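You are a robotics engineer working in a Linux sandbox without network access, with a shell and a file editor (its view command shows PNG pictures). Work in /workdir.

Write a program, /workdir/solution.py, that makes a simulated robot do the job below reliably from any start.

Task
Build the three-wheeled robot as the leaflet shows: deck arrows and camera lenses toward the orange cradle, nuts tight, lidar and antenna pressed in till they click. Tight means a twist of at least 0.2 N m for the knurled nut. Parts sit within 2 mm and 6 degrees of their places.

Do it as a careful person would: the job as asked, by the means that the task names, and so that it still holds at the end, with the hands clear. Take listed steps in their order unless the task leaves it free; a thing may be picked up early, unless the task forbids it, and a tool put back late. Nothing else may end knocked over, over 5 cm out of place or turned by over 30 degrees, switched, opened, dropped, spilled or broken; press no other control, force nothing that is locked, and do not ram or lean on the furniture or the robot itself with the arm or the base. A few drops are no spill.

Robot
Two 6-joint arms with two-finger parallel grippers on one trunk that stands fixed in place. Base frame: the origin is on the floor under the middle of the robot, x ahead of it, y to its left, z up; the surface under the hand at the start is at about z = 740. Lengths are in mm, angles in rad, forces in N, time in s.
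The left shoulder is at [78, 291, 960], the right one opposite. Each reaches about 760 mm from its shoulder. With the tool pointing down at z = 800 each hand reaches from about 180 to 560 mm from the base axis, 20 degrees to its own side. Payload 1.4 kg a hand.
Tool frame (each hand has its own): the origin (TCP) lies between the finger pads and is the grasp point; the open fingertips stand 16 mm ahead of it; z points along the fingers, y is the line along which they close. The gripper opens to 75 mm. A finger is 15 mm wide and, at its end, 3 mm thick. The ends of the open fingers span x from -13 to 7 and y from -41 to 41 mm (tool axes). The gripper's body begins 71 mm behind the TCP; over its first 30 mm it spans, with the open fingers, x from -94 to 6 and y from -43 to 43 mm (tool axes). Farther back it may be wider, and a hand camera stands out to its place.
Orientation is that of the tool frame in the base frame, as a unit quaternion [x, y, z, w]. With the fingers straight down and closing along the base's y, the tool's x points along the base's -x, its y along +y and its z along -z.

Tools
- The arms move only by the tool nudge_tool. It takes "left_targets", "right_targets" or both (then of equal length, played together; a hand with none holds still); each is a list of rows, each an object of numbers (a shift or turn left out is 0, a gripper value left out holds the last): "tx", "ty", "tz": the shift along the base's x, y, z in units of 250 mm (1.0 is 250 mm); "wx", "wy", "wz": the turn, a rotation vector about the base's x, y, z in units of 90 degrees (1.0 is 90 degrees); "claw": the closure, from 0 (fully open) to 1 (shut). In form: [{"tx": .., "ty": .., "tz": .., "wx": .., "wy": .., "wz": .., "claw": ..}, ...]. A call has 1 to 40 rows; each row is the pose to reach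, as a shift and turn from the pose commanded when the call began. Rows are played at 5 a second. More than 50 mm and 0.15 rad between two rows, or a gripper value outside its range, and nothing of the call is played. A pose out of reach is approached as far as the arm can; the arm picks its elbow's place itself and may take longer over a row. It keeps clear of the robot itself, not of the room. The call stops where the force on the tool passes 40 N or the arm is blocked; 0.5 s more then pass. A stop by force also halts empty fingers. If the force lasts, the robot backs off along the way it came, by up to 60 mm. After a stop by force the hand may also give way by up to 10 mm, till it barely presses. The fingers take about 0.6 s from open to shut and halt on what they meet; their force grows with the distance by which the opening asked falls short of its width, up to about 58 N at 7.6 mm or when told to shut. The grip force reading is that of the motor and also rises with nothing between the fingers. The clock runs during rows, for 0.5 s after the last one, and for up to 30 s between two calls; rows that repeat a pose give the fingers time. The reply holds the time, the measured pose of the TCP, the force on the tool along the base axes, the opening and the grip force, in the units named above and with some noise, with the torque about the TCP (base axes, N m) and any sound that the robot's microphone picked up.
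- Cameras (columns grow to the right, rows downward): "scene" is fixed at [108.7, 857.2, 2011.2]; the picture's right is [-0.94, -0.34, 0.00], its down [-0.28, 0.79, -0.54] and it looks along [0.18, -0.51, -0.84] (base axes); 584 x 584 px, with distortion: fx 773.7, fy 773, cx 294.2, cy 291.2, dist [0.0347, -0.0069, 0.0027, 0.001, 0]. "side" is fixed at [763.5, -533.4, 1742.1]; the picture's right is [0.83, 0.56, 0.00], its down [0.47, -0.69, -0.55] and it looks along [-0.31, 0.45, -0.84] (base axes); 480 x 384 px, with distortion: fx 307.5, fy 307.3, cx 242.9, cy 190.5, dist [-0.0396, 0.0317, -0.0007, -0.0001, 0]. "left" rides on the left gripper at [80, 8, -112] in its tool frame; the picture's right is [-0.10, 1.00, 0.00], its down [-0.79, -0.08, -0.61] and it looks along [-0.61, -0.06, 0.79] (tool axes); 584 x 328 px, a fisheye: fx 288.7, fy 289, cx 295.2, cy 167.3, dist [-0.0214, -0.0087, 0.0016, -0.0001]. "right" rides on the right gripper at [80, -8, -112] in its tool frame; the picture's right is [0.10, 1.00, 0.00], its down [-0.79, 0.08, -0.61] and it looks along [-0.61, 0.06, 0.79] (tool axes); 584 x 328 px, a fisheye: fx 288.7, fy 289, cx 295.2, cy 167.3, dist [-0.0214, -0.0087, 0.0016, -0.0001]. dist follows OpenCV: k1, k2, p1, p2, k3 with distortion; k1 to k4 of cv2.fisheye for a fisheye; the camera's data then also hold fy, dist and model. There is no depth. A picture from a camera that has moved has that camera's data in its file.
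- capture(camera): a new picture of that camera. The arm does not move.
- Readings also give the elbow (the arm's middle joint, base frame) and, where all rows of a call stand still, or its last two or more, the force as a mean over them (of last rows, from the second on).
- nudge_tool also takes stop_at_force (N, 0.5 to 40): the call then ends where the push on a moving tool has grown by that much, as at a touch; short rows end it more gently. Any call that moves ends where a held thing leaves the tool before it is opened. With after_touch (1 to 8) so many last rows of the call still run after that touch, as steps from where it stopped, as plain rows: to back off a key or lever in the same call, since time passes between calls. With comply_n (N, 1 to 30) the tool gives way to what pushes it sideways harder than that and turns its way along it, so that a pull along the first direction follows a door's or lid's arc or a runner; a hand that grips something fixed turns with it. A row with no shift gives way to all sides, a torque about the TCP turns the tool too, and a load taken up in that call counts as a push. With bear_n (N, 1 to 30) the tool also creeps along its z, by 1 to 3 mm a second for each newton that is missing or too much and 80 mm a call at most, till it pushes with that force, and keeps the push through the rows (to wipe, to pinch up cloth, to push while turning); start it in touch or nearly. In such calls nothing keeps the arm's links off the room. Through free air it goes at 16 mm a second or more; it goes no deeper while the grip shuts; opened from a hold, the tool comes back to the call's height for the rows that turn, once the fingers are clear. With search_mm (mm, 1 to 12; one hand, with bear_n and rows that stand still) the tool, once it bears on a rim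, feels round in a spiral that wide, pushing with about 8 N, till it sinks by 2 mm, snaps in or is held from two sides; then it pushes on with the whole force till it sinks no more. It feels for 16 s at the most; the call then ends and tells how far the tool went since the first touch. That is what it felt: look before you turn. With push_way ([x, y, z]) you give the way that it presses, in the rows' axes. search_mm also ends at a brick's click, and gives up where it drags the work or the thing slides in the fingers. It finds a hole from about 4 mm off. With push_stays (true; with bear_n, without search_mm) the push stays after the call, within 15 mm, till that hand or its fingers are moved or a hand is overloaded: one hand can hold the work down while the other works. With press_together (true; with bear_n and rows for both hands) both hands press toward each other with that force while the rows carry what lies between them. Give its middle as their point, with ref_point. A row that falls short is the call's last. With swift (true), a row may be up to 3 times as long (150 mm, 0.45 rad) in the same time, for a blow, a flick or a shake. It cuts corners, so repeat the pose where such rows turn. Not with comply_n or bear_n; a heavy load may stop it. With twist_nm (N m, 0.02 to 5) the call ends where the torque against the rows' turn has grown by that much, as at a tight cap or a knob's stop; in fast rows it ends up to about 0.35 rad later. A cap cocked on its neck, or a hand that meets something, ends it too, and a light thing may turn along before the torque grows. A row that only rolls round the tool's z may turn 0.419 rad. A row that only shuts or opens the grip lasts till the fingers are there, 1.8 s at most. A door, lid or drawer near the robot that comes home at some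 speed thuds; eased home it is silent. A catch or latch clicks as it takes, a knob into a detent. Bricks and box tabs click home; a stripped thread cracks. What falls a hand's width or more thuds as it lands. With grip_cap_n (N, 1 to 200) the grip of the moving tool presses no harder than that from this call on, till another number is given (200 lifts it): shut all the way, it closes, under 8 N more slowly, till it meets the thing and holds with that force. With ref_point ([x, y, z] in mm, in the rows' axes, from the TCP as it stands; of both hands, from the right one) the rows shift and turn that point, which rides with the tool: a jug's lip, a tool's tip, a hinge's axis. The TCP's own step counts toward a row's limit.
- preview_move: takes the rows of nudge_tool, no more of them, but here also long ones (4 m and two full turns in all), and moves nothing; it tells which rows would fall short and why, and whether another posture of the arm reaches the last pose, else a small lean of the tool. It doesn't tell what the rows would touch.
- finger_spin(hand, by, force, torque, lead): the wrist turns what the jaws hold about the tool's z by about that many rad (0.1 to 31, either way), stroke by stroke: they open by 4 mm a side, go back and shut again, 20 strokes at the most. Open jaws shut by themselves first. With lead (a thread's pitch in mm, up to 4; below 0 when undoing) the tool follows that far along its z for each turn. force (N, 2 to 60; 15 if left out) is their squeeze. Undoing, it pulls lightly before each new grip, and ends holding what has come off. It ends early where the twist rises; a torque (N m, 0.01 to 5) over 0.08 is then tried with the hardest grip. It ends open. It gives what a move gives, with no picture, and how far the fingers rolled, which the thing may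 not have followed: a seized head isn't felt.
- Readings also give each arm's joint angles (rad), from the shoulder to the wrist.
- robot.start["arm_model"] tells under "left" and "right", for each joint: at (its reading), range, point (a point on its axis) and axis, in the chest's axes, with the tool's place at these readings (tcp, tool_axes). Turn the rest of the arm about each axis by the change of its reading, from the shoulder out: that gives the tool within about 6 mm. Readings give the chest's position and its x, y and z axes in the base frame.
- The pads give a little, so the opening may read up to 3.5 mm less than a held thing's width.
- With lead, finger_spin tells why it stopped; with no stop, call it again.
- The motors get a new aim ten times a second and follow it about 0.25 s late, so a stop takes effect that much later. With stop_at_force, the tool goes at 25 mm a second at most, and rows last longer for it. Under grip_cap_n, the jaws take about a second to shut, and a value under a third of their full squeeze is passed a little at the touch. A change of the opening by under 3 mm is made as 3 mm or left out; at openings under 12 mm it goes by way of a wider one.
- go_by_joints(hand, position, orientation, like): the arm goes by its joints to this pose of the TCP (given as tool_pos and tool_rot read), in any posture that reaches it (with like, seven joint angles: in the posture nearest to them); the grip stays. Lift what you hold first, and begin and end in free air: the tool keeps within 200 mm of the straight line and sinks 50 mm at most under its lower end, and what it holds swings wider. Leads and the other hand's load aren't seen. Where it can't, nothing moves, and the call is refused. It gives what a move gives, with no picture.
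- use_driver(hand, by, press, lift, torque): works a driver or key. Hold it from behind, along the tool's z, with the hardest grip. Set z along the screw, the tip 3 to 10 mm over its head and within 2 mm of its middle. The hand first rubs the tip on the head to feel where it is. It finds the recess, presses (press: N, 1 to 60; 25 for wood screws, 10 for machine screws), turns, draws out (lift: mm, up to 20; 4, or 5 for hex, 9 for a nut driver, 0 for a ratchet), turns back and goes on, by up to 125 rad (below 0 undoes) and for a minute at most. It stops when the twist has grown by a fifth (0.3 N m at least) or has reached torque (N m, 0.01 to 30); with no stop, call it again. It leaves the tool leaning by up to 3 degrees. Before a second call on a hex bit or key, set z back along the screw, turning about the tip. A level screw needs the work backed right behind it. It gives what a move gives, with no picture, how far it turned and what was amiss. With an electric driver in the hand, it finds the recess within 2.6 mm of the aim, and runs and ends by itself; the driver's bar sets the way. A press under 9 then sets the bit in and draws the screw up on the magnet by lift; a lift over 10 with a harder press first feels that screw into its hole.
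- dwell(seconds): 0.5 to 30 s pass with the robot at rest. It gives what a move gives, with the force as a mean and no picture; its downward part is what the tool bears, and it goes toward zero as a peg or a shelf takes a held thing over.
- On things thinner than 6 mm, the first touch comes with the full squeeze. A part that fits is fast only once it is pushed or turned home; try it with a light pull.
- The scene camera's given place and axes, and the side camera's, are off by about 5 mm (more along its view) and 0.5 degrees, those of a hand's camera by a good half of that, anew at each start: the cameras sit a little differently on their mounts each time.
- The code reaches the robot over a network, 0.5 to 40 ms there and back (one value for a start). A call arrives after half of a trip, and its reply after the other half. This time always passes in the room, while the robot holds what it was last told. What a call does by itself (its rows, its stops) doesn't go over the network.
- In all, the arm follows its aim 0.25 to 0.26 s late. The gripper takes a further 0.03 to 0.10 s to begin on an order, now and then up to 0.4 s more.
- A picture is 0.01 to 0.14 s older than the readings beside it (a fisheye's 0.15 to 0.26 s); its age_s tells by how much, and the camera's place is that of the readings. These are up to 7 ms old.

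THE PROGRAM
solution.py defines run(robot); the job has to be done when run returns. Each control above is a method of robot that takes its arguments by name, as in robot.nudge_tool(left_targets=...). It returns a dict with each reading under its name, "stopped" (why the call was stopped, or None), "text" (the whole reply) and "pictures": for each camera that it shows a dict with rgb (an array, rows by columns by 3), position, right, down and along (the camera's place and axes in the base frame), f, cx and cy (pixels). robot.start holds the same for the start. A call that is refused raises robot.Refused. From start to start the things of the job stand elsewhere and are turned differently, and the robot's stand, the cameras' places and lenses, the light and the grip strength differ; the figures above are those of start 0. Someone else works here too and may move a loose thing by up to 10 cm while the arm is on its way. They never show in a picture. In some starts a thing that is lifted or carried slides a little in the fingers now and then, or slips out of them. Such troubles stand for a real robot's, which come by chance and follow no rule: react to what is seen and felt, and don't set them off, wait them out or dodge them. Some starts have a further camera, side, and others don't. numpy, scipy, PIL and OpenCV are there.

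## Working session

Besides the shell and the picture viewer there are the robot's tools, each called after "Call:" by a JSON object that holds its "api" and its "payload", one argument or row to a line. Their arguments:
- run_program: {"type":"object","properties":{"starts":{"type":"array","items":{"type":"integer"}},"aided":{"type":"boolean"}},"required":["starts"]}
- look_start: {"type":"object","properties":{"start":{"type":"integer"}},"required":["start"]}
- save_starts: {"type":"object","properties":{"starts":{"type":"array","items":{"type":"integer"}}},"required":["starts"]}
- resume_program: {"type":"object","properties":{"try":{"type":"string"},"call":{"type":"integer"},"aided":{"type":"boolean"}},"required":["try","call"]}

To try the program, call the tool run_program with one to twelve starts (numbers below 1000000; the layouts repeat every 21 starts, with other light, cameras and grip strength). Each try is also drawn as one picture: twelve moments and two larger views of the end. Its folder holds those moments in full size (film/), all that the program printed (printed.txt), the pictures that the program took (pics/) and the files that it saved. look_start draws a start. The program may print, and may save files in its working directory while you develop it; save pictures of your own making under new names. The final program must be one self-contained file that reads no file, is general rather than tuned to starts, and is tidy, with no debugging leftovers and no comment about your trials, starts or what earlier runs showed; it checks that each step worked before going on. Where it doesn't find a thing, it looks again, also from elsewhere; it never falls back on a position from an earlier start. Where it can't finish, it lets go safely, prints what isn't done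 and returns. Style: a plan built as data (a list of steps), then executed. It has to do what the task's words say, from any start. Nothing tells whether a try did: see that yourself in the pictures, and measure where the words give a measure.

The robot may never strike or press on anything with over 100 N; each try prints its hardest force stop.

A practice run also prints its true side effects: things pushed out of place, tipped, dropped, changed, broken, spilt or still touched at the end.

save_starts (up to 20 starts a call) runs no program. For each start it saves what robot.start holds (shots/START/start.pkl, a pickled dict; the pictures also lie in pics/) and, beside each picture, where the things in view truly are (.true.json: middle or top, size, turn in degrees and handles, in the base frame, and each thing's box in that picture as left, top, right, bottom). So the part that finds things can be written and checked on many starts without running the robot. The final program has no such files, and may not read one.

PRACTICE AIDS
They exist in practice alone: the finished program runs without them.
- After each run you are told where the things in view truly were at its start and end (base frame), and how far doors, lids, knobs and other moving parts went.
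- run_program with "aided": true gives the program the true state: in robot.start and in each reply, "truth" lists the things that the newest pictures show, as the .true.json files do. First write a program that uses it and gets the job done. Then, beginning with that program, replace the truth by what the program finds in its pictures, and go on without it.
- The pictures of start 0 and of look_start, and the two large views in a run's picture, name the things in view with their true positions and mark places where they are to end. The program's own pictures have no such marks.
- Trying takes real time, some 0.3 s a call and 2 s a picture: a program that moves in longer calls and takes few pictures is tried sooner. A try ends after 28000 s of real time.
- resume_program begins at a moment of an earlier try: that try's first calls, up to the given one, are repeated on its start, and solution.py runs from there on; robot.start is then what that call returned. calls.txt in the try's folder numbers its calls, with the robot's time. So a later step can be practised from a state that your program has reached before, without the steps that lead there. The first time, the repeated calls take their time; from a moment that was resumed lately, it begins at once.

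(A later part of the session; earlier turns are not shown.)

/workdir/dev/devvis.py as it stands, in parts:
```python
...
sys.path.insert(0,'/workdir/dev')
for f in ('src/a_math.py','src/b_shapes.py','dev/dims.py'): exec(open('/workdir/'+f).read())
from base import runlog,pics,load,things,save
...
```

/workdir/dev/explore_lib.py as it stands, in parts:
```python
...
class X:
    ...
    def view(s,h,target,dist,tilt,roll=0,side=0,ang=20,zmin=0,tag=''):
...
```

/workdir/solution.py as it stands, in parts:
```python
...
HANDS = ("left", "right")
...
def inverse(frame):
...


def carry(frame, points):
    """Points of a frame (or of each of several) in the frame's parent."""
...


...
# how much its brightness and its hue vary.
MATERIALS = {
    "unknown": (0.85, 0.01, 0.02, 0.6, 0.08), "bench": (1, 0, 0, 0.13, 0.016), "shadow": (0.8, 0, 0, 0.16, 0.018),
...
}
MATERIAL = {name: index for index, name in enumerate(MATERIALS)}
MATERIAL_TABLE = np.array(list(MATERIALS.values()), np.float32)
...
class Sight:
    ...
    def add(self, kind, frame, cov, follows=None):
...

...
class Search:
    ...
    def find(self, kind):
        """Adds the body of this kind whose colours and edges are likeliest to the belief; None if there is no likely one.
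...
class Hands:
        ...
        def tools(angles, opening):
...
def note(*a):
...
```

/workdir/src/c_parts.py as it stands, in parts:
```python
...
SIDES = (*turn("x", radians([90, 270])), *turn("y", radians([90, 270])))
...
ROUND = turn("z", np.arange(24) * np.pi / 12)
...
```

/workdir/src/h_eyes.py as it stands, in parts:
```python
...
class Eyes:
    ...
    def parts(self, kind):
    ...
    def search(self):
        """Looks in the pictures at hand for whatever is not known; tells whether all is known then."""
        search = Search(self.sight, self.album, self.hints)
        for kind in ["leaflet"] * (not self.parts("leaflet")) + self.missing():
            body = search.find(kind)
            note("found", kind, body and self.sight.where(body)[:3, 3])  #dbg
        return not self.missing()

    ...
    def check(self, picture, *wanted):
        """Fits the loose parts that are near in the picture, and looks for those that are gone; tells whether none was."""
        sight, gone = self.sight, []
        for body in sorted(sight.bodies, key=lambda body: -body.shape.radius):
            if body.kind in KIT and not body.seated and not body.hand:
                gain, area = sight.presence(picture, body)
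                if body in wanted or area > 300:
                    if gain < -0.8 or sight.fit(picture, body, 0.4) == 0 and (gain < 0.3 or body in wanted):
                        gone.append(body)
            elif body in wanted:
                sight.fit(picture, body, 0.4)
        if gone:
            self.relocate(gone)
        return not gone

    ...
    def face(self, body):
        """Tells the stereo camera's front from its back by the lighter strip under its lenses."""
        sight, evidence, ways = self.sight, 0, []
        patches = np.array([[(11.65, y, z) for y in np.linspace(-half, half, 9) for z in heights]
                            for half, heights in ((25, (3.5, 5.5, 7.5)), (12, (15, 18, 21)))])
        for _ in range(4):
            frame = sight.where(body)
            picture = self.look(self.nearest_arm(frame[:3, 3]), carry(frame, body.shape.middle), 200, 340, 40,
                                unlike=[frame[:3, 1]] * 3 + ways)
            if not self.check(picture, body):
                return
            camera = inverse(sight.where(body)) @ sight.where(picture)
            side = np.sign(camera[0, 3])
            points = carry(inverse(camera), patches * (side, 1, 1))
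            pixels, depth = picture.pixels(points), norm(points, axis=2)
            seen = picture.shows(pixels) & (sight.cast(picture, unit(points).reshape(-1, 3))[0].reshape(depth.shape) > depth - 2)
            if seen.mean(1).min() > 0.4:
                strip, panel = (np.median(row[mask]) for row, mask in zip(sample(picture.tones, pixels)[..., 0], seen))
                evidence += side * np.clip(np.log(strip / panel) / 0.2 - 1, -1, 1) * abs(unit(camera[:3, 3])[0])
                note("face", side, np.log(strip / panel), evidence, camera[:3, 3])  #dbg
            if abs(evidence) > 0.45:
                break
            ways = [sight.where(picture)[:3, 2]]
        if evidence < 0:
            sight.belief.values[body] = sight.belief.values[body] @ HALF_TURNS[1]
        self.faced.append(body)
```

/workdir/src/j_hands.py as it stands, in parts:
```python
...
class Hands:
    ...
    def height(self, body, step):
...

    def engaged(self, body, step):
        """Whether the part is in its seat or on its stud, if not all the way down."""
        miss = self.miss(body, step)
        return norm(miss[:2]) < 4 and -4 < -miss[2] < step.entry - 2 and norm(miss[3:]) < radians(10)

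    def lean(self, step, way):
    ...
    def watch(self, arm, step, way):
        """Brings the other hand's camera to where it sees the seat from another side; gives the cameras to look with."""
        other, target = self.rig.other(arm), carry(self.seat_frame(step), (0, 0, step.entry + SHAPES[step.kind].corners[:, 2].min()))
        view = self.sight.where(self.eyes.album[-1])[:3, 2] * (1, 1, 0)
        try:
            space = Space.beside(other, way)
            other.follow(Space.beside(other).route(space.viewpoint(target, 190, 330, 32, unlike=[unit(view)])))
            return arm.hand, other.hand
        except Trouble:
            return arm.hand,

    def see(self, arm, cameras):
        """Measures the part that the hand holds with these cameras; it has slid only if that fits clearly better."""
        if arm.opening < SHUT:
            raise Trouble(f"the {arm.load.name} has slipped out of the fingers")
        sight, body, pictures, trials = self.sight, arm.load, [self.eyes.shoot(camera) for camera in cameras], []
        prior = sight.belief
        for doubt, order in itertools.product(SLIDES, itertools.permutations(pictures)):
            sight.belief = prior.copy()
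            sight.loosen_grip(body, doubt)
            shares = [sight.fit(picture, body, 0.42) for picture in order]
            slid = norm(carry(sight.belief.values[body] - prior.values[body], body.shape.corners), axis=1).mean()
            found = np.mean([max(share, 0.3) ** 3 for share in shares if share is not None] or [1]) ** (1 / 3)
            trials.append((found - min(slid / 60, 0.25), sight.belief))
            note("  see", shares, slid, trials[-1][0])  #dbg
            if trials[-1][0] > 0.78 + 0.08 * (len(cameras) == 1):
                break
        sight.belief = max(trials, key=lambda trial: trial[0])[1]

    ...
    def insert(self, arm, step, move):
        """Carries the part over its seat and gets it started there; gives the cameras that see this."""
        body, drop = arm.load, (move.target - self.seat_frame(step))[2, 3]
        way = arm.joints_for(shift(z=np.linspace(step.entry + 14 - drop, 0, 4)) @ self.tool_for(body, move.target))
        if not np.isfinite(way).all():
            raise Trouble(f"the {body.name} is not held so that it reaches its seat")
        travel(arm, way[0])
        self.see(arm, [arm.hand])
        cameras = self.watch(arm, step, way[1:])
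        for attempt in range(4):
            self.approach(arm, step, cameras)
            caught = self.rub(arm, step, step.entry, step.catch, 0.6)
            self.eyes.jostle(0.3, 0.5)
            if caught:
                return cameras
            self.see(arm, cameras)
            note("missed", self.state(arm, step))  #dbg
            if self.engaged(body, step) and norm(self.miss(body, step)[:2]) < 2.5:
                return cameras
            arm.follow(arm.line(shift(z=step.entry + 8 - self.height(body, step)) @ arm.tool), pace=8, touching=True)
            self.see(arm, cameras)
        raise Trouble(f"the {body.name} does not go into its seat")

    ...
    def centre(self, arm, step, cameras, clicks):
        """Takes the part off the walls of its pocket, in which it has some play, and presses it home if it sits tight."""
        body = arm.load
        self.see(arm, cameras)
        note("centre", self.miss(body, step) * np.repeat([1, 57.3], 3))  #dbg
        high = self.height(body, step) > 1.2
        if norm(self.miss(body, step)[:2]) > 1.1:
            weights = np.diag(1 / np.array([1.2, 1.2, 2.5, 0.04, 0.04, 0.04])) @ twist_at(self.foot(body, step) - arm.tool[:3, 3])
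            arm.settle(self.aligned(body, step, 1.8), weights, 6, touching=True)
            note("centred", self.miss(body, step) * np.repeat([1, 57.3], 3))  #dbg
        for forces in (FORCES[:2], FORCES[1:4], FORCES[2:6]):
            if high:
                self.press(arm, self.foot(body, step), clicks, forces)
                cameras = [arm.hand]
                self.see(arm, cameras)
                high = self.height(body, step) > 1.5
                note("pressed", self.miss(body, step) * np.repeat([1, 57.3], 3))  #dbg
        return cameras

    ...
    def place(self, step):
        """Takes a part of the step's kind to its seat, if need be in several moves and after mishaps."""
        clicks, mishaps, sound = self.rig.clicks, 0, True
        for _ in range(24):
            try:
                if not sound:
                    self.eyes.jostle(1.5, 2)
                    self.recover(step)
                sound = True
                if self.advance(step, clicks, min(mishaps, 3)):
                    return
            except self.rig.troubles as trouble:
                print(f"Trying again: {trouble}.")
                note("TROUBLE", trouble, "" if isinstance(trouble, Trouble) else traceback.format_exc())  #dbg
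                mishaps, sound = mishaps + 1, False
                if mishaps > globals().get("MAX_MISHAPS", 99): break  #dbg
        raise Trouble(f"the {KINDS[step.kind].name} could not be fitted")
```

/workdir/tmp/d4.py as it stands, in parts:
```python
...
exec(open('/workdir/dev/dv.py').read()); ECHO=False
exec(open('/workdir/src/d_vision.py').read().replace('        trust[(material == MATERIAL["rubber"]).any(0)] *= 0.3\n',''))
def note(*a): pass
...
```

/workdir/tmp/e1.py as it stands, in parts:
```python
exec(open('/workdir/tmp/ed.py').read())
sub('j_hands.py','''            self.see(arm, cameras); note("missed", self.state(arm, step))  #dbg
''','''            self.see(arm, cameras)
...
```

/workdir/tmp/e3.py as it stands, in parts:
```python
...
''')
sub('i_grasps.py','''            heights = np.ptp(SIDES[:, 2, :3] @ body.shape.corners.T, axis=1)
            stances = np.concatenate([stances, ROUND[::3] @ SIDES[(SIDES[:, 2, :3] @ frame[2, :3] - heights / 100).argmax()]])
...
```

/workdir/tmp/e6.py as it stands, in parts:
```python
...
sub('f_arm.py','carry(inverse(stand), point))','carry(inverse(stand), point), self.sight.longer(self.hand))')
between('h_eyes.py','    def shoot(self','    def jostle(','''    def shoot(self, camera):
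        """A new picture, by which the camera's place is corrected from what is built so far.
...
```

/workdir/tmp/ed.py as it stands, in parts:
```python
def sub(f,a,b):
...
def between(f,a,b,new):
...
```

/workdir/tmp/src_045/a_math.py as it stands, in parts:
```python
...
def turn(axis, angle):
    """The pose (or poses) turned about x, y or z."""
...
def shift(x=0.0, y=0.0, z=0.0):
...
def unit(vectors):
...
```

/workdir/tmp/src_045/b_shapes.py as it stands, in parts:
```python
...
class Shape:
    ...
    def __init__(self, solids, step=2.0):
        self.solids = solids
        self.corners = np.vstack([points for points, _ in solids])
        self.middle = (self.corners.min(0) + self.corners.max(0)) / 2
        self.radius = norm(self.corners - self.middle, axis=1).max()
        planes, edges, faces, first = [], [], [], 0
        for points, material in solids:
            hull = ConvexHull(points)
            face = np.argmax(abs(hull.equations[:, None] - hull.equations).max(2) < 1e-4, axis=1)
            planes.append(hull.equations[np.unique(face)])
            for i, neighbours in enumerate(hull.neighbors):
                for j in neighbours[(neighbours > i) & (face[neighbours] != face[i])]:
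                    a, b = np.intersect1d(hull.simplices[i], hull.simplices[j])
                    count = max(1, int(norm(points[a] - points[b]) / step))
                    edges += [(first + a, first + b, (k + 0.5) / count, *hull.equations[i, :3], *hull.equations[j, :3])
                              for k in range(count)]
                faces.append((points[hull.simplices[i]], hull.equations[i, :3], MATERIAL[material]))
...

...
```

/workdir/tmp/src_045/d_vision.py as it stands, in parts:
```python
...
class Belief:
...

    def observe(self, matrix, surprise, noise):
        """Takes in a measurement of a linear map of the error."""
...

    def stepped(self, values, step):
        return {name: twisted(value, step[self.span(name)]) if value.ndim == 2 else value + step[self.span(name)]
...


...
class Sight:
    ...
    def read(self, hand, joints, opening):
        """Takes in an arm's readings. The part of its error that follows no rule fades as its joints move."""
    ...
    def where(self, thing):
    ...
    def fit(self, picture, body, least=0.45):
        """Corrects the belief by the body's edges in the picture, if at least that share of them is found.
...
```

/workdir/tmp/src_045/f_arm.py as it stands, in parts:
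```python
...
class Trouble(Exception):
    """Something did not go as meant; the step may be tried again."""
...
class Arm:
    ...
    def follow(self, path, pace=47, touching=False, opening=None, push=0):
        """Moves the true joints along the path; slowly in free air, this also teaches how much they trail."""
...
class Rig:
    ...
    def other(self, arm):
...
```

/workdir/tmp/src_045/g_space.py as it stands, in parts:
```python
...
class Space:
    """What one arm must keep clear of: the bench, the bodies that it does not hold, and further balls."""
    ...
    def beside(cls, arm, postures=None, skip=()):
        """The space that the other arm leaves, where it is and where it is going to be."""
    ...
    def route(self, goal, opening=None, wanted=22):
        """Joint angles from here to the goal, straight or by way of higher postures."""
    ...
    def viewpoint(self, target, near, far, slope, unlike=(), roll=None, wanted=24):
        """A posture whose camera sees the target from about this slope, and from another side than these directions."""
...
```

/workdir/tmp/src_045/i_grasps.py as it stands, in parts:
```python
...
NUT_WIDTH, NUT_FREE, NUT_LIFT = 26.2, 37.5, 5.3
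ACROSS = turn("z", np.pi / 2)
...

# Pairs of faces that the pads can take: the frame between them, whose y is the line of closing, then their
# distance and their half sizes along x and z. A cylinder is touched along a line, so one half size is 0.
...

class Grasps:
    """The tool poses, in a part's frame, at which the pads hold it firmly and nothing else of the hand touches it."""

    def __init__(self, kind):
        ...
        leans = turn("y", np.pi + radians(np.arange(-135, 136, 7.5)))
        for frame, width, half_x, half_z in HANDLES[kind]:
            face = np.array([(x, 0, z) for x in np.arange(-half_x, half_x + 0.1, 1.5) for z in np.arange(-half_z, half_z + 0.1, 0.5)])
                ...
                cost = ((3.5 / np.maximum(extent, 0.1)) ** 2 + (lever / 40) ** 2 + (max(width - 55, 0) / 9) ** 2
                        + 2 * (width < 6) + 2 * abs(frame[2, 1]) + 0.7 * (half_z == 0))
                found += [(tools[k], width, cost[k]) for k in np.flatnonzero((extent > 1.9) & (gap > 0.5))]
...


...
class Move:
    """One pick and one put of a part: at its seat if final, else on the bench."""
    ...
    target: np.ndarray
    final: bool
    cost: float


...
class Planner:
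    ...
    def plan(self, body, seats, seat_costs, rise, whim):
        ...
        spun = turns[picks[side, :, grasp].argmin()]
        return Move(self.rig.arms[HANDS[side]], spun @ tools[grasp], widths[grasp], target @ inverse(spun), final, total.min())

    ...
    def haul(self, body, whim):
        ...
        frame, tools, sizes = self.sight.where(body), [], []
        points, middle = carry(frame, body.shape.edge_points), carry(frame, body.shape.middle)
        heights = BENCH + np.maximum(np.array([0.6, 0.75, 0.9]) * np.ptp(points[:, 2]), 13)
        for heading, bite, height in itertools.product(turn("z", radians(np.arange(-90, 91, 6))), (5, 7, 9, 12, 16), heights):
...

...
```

View /workdir/tmp/a.png

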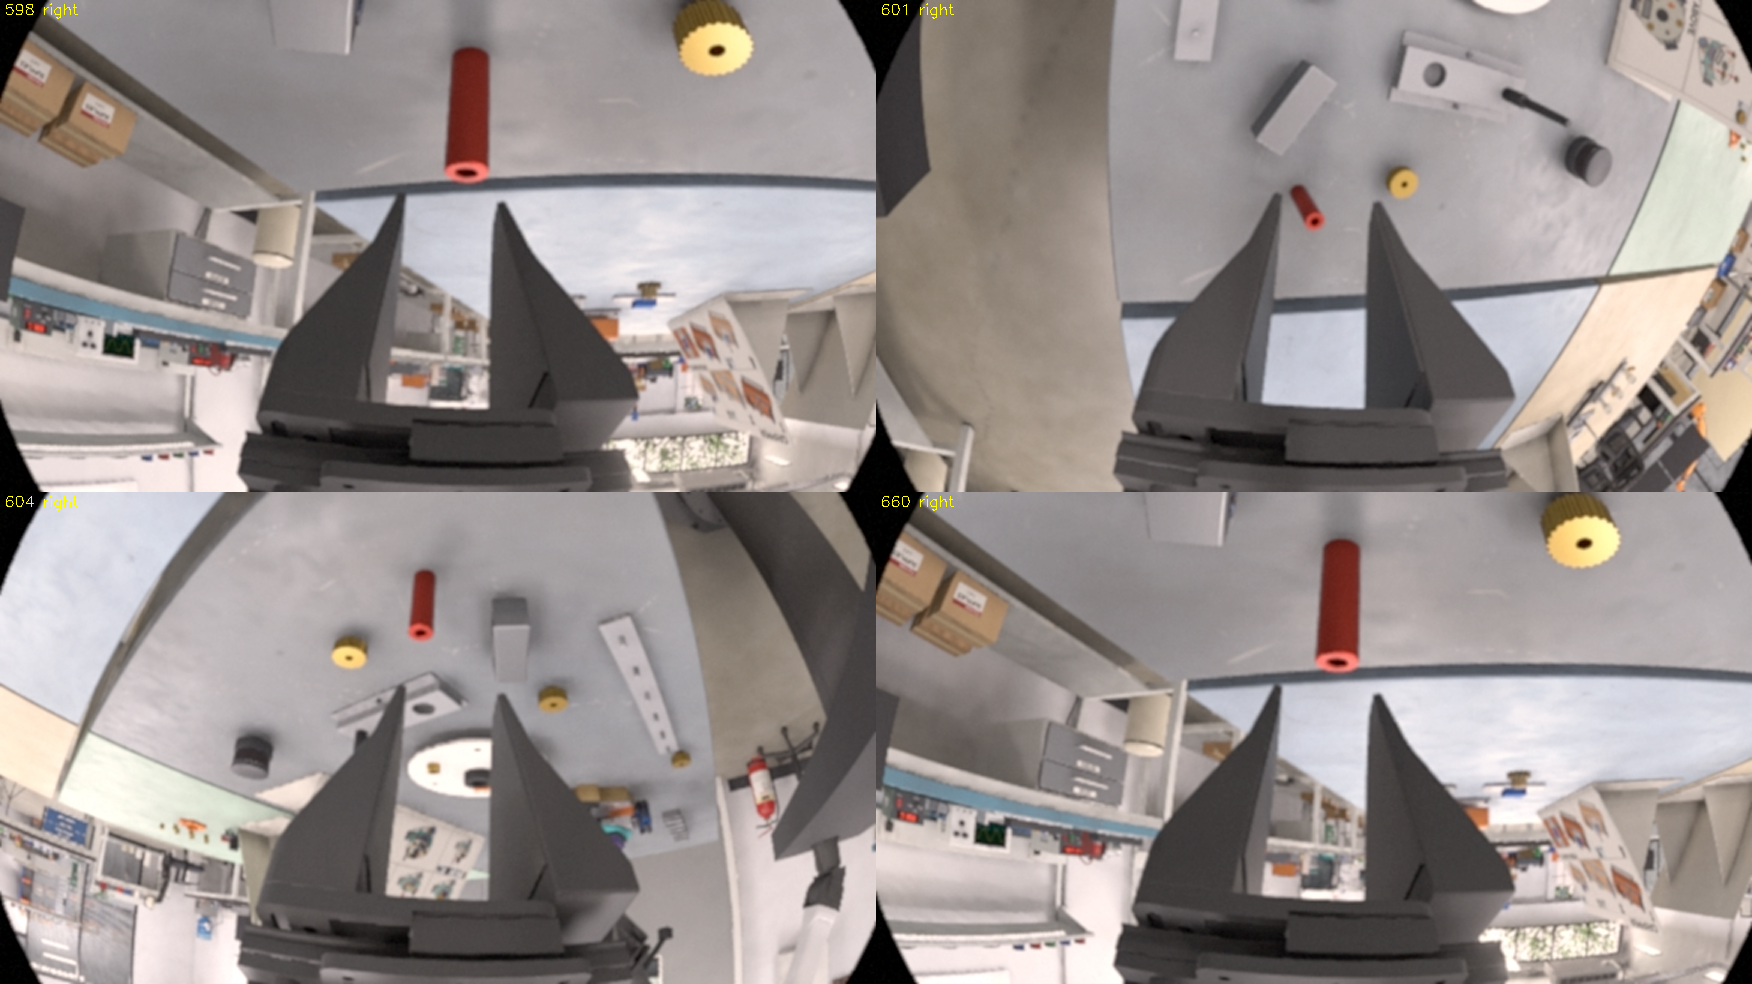

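```bash
cd /workdir && python - <<'E'
exec(open('tmp/ed.py').read())
sub('h_eyes.py','''                if body in wanted or area > 300:
                    if gain < -0.8 or sight.fit(picture, body, 0.4) == 0 and (gain < 0.3 or body in wanted):
                        gone.append(body)
''','''                if body in wanted or area > 300:
                    unlike = gain < -0.8
                    share = sight.fit(picture, body, 0.68 if unlike else 0.4)
                    if unlike and not share or share == 0 and (gain < 0.3 or body in wanted):
                        gone.append(body)
''')
sub('j_hands.py','''        for _ in range(24):
            try:''','''        for moves in range(24):
            try:''')
sub('j_hands.py','min(mishaps, 3)','min(mishaps + moves // 6, 3)')
sub('j_hands.py','''        for attempt in range(4):
            self.approach''','''        for _ in range(4):
            self.approach''')
sub('j_hands.py','''            if self.engaged(body, step) and norm(self.miss(body, step)[:2]) < 2.5:
                return cameras
''','''            if self.engaged(body, step, 2.5, 0.2 if step.finish == "centre" else 2):
                return cameras
''')
sub('j_hands.py','''    def engaged(self, body, step):
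        """Whether the part is in its seat or on its stud, if not all the way down."""
        miss = self.miss(body, step)
        return norm(miss[:2]) < 4 and -4 < -miss[2] < step.entry - 2 and norm(miss[3:]) < radians(10)
''','''    def engaged(self, body, step, aside=4, depth=2):
        """Whether the part is at least this deep in its seat or on its stud."""
        miss = self.miss(body, step)
        return norm(miss[:2]) < aside and -4 < -miss[2] < step.entry - depth and norm(miss[3:]) < radians(10)
''')
sub('j_hands.py','''        high = self.height(body, step) > 1.2
''','''        if not self.engaged(body, step):
            raise Trouble(f"the {body.name} rides on the rim of its pocket")
        high = self.height(body, step) > 1.2
''')
between('j_hands.py','        try:\n            space = Space.beside(other, way)','    def see(','''        space = Space.beside(other, way)
        for near, far in ((190, 330), (280, 440)):
            with suppress(Trouble):
                other.follow(Space.beside(other).route(space.viewpoint(target, near, far, 32, unlike=[unit(view)])))
                return arm.hand, other.hand
        return (arm.hand,)

''')
between('i_grasps.py','# Pairs of faces','class Grasps','''# Pairs of faces that the pads can take: the frame between them, whose y is the line of closing, their distance,
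# their half sizes along x and z, and a cost for a poor hold or a poor view. A cylinder has one half size of 0.
HANDLES = {
    "drive": [(np.eye(4), 35.1, 13.5, 14.4, 0),
              *((shift(30.8) @ turn("x", roll), 54, 9.5, 0, 0.7) for roll in radians(np.arange(-45, 46, 9)))],
    "short": [(np.eye(4), 14, 0, 15, 0), (SIDES[0], 30, 5, 5, 0)],
    "long": [(np.eye(4), 14, 0, 25, 0), (SIDES[0], 50, 5, 5, 0)],
    "lower": [(shift(-8.1, 0, 10) @ ACROSS, 42.4, 39, 6, 0), (shift(52.1, 0, 7.5) @ ACROSS, 40.4, 31, 3.5, 0),
              (shift(52.1, 0, 7.5), 62.4, 20, 3.5, 0), *((shift(-8.1, y, 10), 2.3, 12, 6, 2) for y in (-38.1, 38.1))],
    "upper": [*((shift(z=10.5) @ way, 37, 0, 6.5, 0) for way in ROUND[:12]),
              (shift(57.9, 0, 7.5) @ ACROSS, 30.3, 36, 3.5, 0)],
    "nut": [(shift(z=11.65), NUT_WIDTH, 0, 5.3, 0)],
    "battery": [(shift(z=15) @ ACROSS, 35.3, 35.5, 15, 0), (shift(z=15), 71, 17.6, 15, 0)],
    "computer": [(shift(z=8.35) @ ACROSS, 33, 27.6, 8.35, 0), (shift(z=8.35), 55.2, 16.5, 8.35, 0)],
    "stereo": [(shift(z=13.8) @ ACROSS, 23, 14, 13.8, 2.2), (shift(z=13.8), 65.1, 11.5, 13.8, 0)],
    "lidar": [(shift(z=32.8), 46.2, 0, 10.5, 0)],
    "antenna": [(shift(z=48), 8.3, 0, 20, 0)],
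}


''')
sub('i_grasps.py','for frame, width, half_x, half_z in HANDLES[kind]:','for frame, width, half_x, half_z, poor in HANDLES[kind]:')
sub('i_grasps.py','''                        + 2 * (width < 6) + 2 * abs(frame[2, 1]) + 0.7 * (half_z == 0))''','''                        + 2 * abs(frame[2, 1]) + poor)''')
E
cat tmp/p1.py; cat dev/build.py; cat dev/m_full.py dev/m_main.py
```

```text
exec(open('/workdir/dev/dv.py').read()); ECHO=False
class R: Refused=KeyError
def world(lay):
    r=R(); r.start=load(lay); rig=Rig(r); S=rig.sight; rig.floor=BENCH; z=spread(*[.01]*6)
    for h in HANDS: S.belief.values[h,'base']=pose(at=arm_base(h))
    c=centre(lay); c=(round((c[0]-25)/50)*50+25,round((c[1]-30)/50)*50+30)
    S.station=shift(*c,BENCH); C=S.station@STATION; eyes=Eyes(rig); eyes.chassis=S.add('chassis',C,z); S.add('jig',C,z); S.add('racks',S.station,z); S.add('leaflet',shift(c[0]+215,c[1],BENCH),z)
    for k,T in map(truthpose,things(lay)): S.add(k,T,z)
    S.add('antenna',S.station@shift(90,-391,14),z); S.add('lidar',shift(400,-680,BENCH),z); S.add('nut',shift(300,-680,BENCH),z)
    return eyes,C
if __name__=='__main__':
  H=None
  for lay in map(int,sys.argv[1:]):
    eyes,C=world(lay); rig=eyes.rig; S=rig.sight; t=time.time()
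    if H is None: H=Hands(eyes)
    H.eyes,H.rig,H.sight=eyes,rig,S; P=H.planner; P.rig,P.sight=rig,S; out=[]; t=time.time()
    for step in PLAN:
        kind=step.kind; bodies=[b for b in eyes.parts(kind) if not b.seated]
        if not bodies: out.append(kind[:3]+':none'); S.add(kind,H.seat_frame(step),spread(*[.01]*6)).seated=True; continue
        body=H.candidates(step)[0]; s=''
        for hop in range(5):
            _NOTES.clear()
            try: m=P.plan(body,*H.seat_frames(step),step.entry+14,0)
            except Trouble: s+='NOWAY'+_NOTES[-1].split('pick')[1].replace(' ','_'); break
            if m is None:
                p=S.where(body); h=P.haul(body,0)
                if h: s+=f'drag{h[0].hand[0]}({h[3][0]:.0f},{h[3][1]:.0f})'; S.belief.values[body]=pose(at=h[3]*(1,1,0))@p; continue
                s+=f'NOPICK({p[0,3]:.0f},{p[1,3]:.0f},y{np.degrees(np.arctan2(p[1,0],p[0,0])):.0f})'; break
            s+=m.arm.hand[0].upper(); S.belief.values[body]=m.target
            if m.final: s+=f'{m.cost:.0f}'; break
        if step.finish=='screw':
            S.belief.values[body]=H.seat_frame(step)
            try: st=P.stroke(body,H.seat_frame(step),0); s+=f"s{np.degrees(st.span):.0f}l{st.lowest:.1f}"
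            except Trouble: s+='NOSTROKE'
        out.append(kind[:2]+':'+s); S.belief.values[body]=H.seat_frame(step); body.seated=True
    print(lay,C[:2,3],f'{time.time()-t:.0f}s',' '.join(out),flush=True)
#!/usr/bin/env python
"""build.py            -> final solution.py (no #dbg lines)
build.py MAIN.py [k=v] -> dev solution.py with tail and dev_main from MAIN.py"""
import sys,glob,re
src="\n\n".join(open(f).read().strip("\n")+"\n" for f in sorted(glob.glob('/workdir/src/*.py')))
if len(sys.argv)<2:
    src="".join(l for l in src.splitlines(True) if not l.rstrip().endswith('#dbg'))
else:
    src+=open('/workdir/dev/tail.py').read()+"\n"+open(sys.argv[1]).read()+"\n"+"".join(a+"\n" for a in sys.argv[2:])
compile(src,'solution.py','exec')
open('/workdir/solution.py','w').write(src); print('built',src.count("\n"),'lines')
def dev_main(robot): _final_run(robot)
RESUME = None; FIRST = 0; LAST = 19
def resume(run, n):
    import glob
    _TAPE.base = n
    eyes = thaw(open(glob.glob(f"/workdir/runs/{run}*/state_{n}.bin")[0], "rb").read())
    for k, v in dict(clicks=0, still=False).items(): eyes.rig.__dict__.setdefault(k, v)
    for h, arm in eyes.rig.arms.items(): arm.__dict__.setdefault('friction', Friction(h)); arm.__dict__.setdefault('stopped', False)
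    eyes.__dict__.setdefault('faced', [])
    if not eyes.parts("jig"):
        S = eyes.sight; f = S.where(eyes.chassis); S.tie(S.add("jig", f, np.eye(6)), eyes.chassis, f, spread(0.3, 0.3, 0.1, 0.01, 0.01, 0.05))
    return eyes
def dev_main(robot):
    if RESUME: eyes = resume(*RESUME)
    else:
        eyes = Eyes(Rig(robot))
        eyes.calibrate(); eyes.survey(); checkpoint(eyes, "surveyed")
    hands = Hands(eyes)
    for k, step in list(enumerate(PLAN))[FIRST:LAST]:
        note("=== STEP", k, step.kind)
        hands.place(step); checkpoint(eyes, f"done {k}")
```

```bash
cd /workdir && sed -i "s/s+=m.arm.hand\[0\].upper();/s+=m.arm.hand[0].upper()+(f'[{m.width:.0f}]' if kind=='stereo' else '');/; s/l{st.lowest:.1f}//" tmp/p1.py && (timeout 560 python tmp/p1.py 0 3 6 8 11 12 > tmp/o1.txt 2>&1 & timeout 560 python tmp/p1.py 14 16 17 19 20 10 > tmp/o2.txt 2>&1; wait; cat tmp/o1.txt tmp/o2.txt)
```

```text
0 [425. -20.] 39s dr:L1 dr:LR1 dr:L1 sh:R1 sh:R1 sh:R1 lo:L4 co:L3 ba:L1 lo:LR0 lo:R0 lo:R0 up:R2 nu:R2s120 nu:R2s135 nu:R2s135 an:R0 li:R1 st:R[65]2
3 [475.  30.] 25s dr:R1 dr:LR3 dr:L3 sh:L1 sh:L1 sh:R1 lo:L2 co:L4 ba:LL1 lo:R1 lo:R1 lo:R0 up:R2 nu:L3s120 nu:R3s135 nu:R2s135 an:R1 li:R1 st:R[65]2
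6 [475.  30.] 26s dr:L1 dr:LR3 dr:L2 sh:L1 sh:L1 sh:R1 lo:L5 co:L4 ba:L1 lo:R1 lo:R1 lo:R0 up:R2 nu:L3s120 nu:R3s135 nu:R2s135 an:R1 li:R1 st:R[65]2
8 [475.  30.] 26s dr:L1 dr:LR3 dr:L3 sh:L1 sh:R1 sh:R1 lo:L5 co:L2 ba:L1 lo:L1 lo:R1 lo:R0 up:R2 nu:L3s120 nu:R3s135 nu:R2s135 an:R1 li:R1 st:L[65]2
11 [425. -20.] 33s dr:L1 dr:LR1 dr:L1 sh:R1 sh:R1 sh:R1 lo:L1 co:L3 ba:L1 lo:R0 lo:R0 lo:R0 up:R2 nu:R2s120 nu:R2s135 nu:R2s135 an:R0 li:R1 st:R[65]2
12 [375.  30.] 37s dr:LL1 dr:R4 dr:L1 sh:L1 sh:R1 sh:R5 lo:L4 co:L2 ba:L2 lo:R0 lo:R0 lo:R0 up:R2 nu:R2s135 nu:L2s135 nu:R2s150 an:R0 li:R1 st:R[65]2
14 [425. -20.] 33s dr:L1 dr:LR1 dr:L1 sh:R1 sh:L1 sh:R1 lo:L1 co:L2 ba:L2 lo:R0 lo:R0 lo:R0 up:R2 nu:R3s120 nu:R2s135 nu:R2s135 an:R0 li:R1 st:R[23]3
16 [425. -20.] 33s dr:L1 dr:LR1 dr:L1 sh:R1 sh:L1 sh:R1 lo:L1 co:L4 ba:L1 lo:R0 lo:R0 lo:R0 up:R2 nu:R2s120 nu:R2s135 nu:R2s135 an:R0 li:R1 st:R[65]R[65]2
17 [425.  80.] 32s dr:L1 dr:LR3 dr:L1 sh:R1 sh:R1 sh:R1 lo:L1 co:L2 ba:L5 lo:L0 lo:L0 lo:R3 up:R2 nu:R3s120 nu:R3s135 nu:R2s120 an:R1 li:R1 st:R[65]2
19 [425.  80.] 37s dr:L1 dr:LR4 dr:L1 sh:L1 sh:L1 sh:R1 lo:L1 co:LL2 ba:L1 lo:R1 lo:L0 lo:R0 up:R2 nu:L2s120 nu:R3s135 nu:R2s120 an:R1 li:R1 st:R[65]2
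20 [575.  30.] 19s dr:R1 dr:LR7 dr:L7 sh:L1 sh:R1 sh:R1 lo:L8 co:LL3 ba:LL7 lo:L1 lo:L1 lo:R1 up:R4 nu:R6s45 nu:R3s120 nu:R3s120 an:R1 li:R1 st:R[23]4
10 [525.  80.] 22s dr:LL1 dr:LR5 dr:L6 sh:L1 sh:R1 sh:R1 lo:LL3 co:L4 ba:dragl(-80,9)LL2 lo:L1 lo:L0 lo:R21 up:R4 nu:L3s105 nu:L2s135 nu:R3s120 an:R1 li:R1 st:R[23]3
```

```bash
cd /workdir && python dev/build.py && python -m pyflakes solution.py 2>&1 | head; awk 'length>120' solution.py | wc -l; awk 'length>130' solution.py | wc -l; python - <<'E'
import ast,re,collections
s=open('solution.py').read(); t=ast.parse(s)
words=collections.Counter(re.findall(r'[A-Za-z_]\w*',s))
names=set()
for n in ast.walk(t):
    if isinstance(n,(ast.FunctionDef,ast.ClassDef)): names.add(n.name)
    if isinstance(n,ast.Name) and isinstance(n.ctx,ast.Store): names.add(n.id)
    if isinstance(n,ast.Attribute) and isinstance(n.ctx,ast.Store): names.add(n.attr)
print([n for n in names if words[n]==1])
# unused locals / params per function
for f in ast.walk(t):
    if isinstance(f,ast.FunctionDef):
        st={n.id for n in ast.walk(f) if isinstance(n,ast.Name) and isinstance(n.ctx,ast.Store)}|{a.arg for a in f.args.args}
        ld={n.id for n in ast.walk(f) if isinstance(n,ast.Name) and isinstance(n.ctx,ast.Load)}
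        u=st-ld-{'_','self'}
        if u: print(f.name,u)
attrs_st={n.attr for n in ast.walk(t) if isinstance(n,ast.Attribute) and isinstance(n.ctx,ast.Store)}
attrs_ld={n.attr for n in ast.walk(t) if isinstance(n,ast.Attribute) and isinstance(n.ctx,ast.Load)}
fields={b.target.id for c in ast.walk(t) if isinstance(c,ast.ClassDef) for b in c.body if isinstance(b,ast.AnnAssign)}
print('attrs never read',(attrs_st|fields)-attrs_ld)
print('materials unused',[m for m in re.findall(r'"(\w+)": \(',s[s.index('MATERIALS = {'):s.index('MATERIAL = {')]) if s.count('"'+m+'"')==1])
E
```

```text
built 2716 lines
python3.13: No module named pyflakes
101
13
['observe']
search {'body'}
haul {'middle'}
attrs never read {'cost', 'solids'}
materials unused []
```

```bash
cd /workdir && python - <<'E'
exec(open('tmp/ed.py').read())
between('d_vision.py','    def observe(','    def stepped(','')
sub('i_grasps.py','''        points, middle = carry(frame, body.shape.edge_points), carry(frame, body.shape.middle)
        heights =''','''        points = carry(frame, body.shape.edge_points)
        heights =''')
sub('b_shapes.py','        self.solids = solids\n','')
sub('h_eyes.py','''            body = search.find(kind)
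            note("found", kind, body and self.sight.where(body)[:3, 3])  #dbg''','''            search.find(kind)
            note("found", kind, [self.sight.where(body)[:3, 3] for body in self.parts(kind)[-1:]])  #dbg''')
sub('i_grasps.py','''    final: bool
    cost: float
''','''    final: bool
    cost: float = 0  #dbg
''')
sub('i_grasps.py','''        return Move(self.rig.arms[HANDS[side]], spun @ tools[grasp], widths[grasp], target @ inverse(spun), final, total.min())''',
'''        return Move(self.rig.arms[HANDS[side]], spun @ tools[grasp], widths[grasp], target @ inverse(spun), final)''')
E
grep -n "solids" dev/*.py tmp/p1.py | head -3; python dev/build.py; cp solution.py tmp/before.py; grep -n '.\{121,\}' src/[a-g]*.py | grep -v '#dbg$' | cut -d: -f1,2 | tr '\n' ' '
```

```text
dev/batch.py:45:                solid=np.searchsorted(np.cumsum([len(q) for q,_ in sh.solids]),sh.edge_ends[e.index,0],'right'); w*=np.where(sh.materials[solid]==MATERIAL_NAMES.index('rubber'),.3,1)
built 2707 lines
src/b_shapes.py:7 src/b_shapes.py:9 src/b_shapes.py:11 src/b_shapes.py:12 src/b_shapes.py:13 src/b_shapes.py:38 src/b_shapes.py:96 src/c_parts.py:73 src/c_parts.py:84 src/c_parts.py:95 src/c_parts.py:97 src/c_parts.py:98 src/d_vision.py:238 src/d_vision.py:239 src/d_vision.py:339 src/d_vision.py:392 src/d_vision.py:404 src/d_vision.py:464 src/e_search.py:32 src/e_search.py:36 src/e_search.py:40 src/e_search.py:42 src/e_search.py:46 src/e_search.py:97 src/e_search.py:100 src/e_search.py:121 src/e_search.py:135 src/e_search.py:158 src/e_search.py:168 src/e_search.py:172 src/e_search.py:183 src/e_search.py:192 src/e_search.py:197 src/e_search.py:202 src/e_search.py:209 src/f_arm.py:7 src/f_arm.py:22 src/f_arm.py:25 src/f_arm.py:39 src/f_arm.py:41 src/f_arm.py:49 src/f_arm.py:83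 src/f_arm.py:109 src/f_arm.py:116 src/f_arm.py:135 src/f_arm.py:169 src/f_arm.py:188 src/f_arm.py:198 src/f_arm.py:214 src/g_space.py:52 src/g_space.py:80 src/g_space.py:81 src/g_space.py:115 
```

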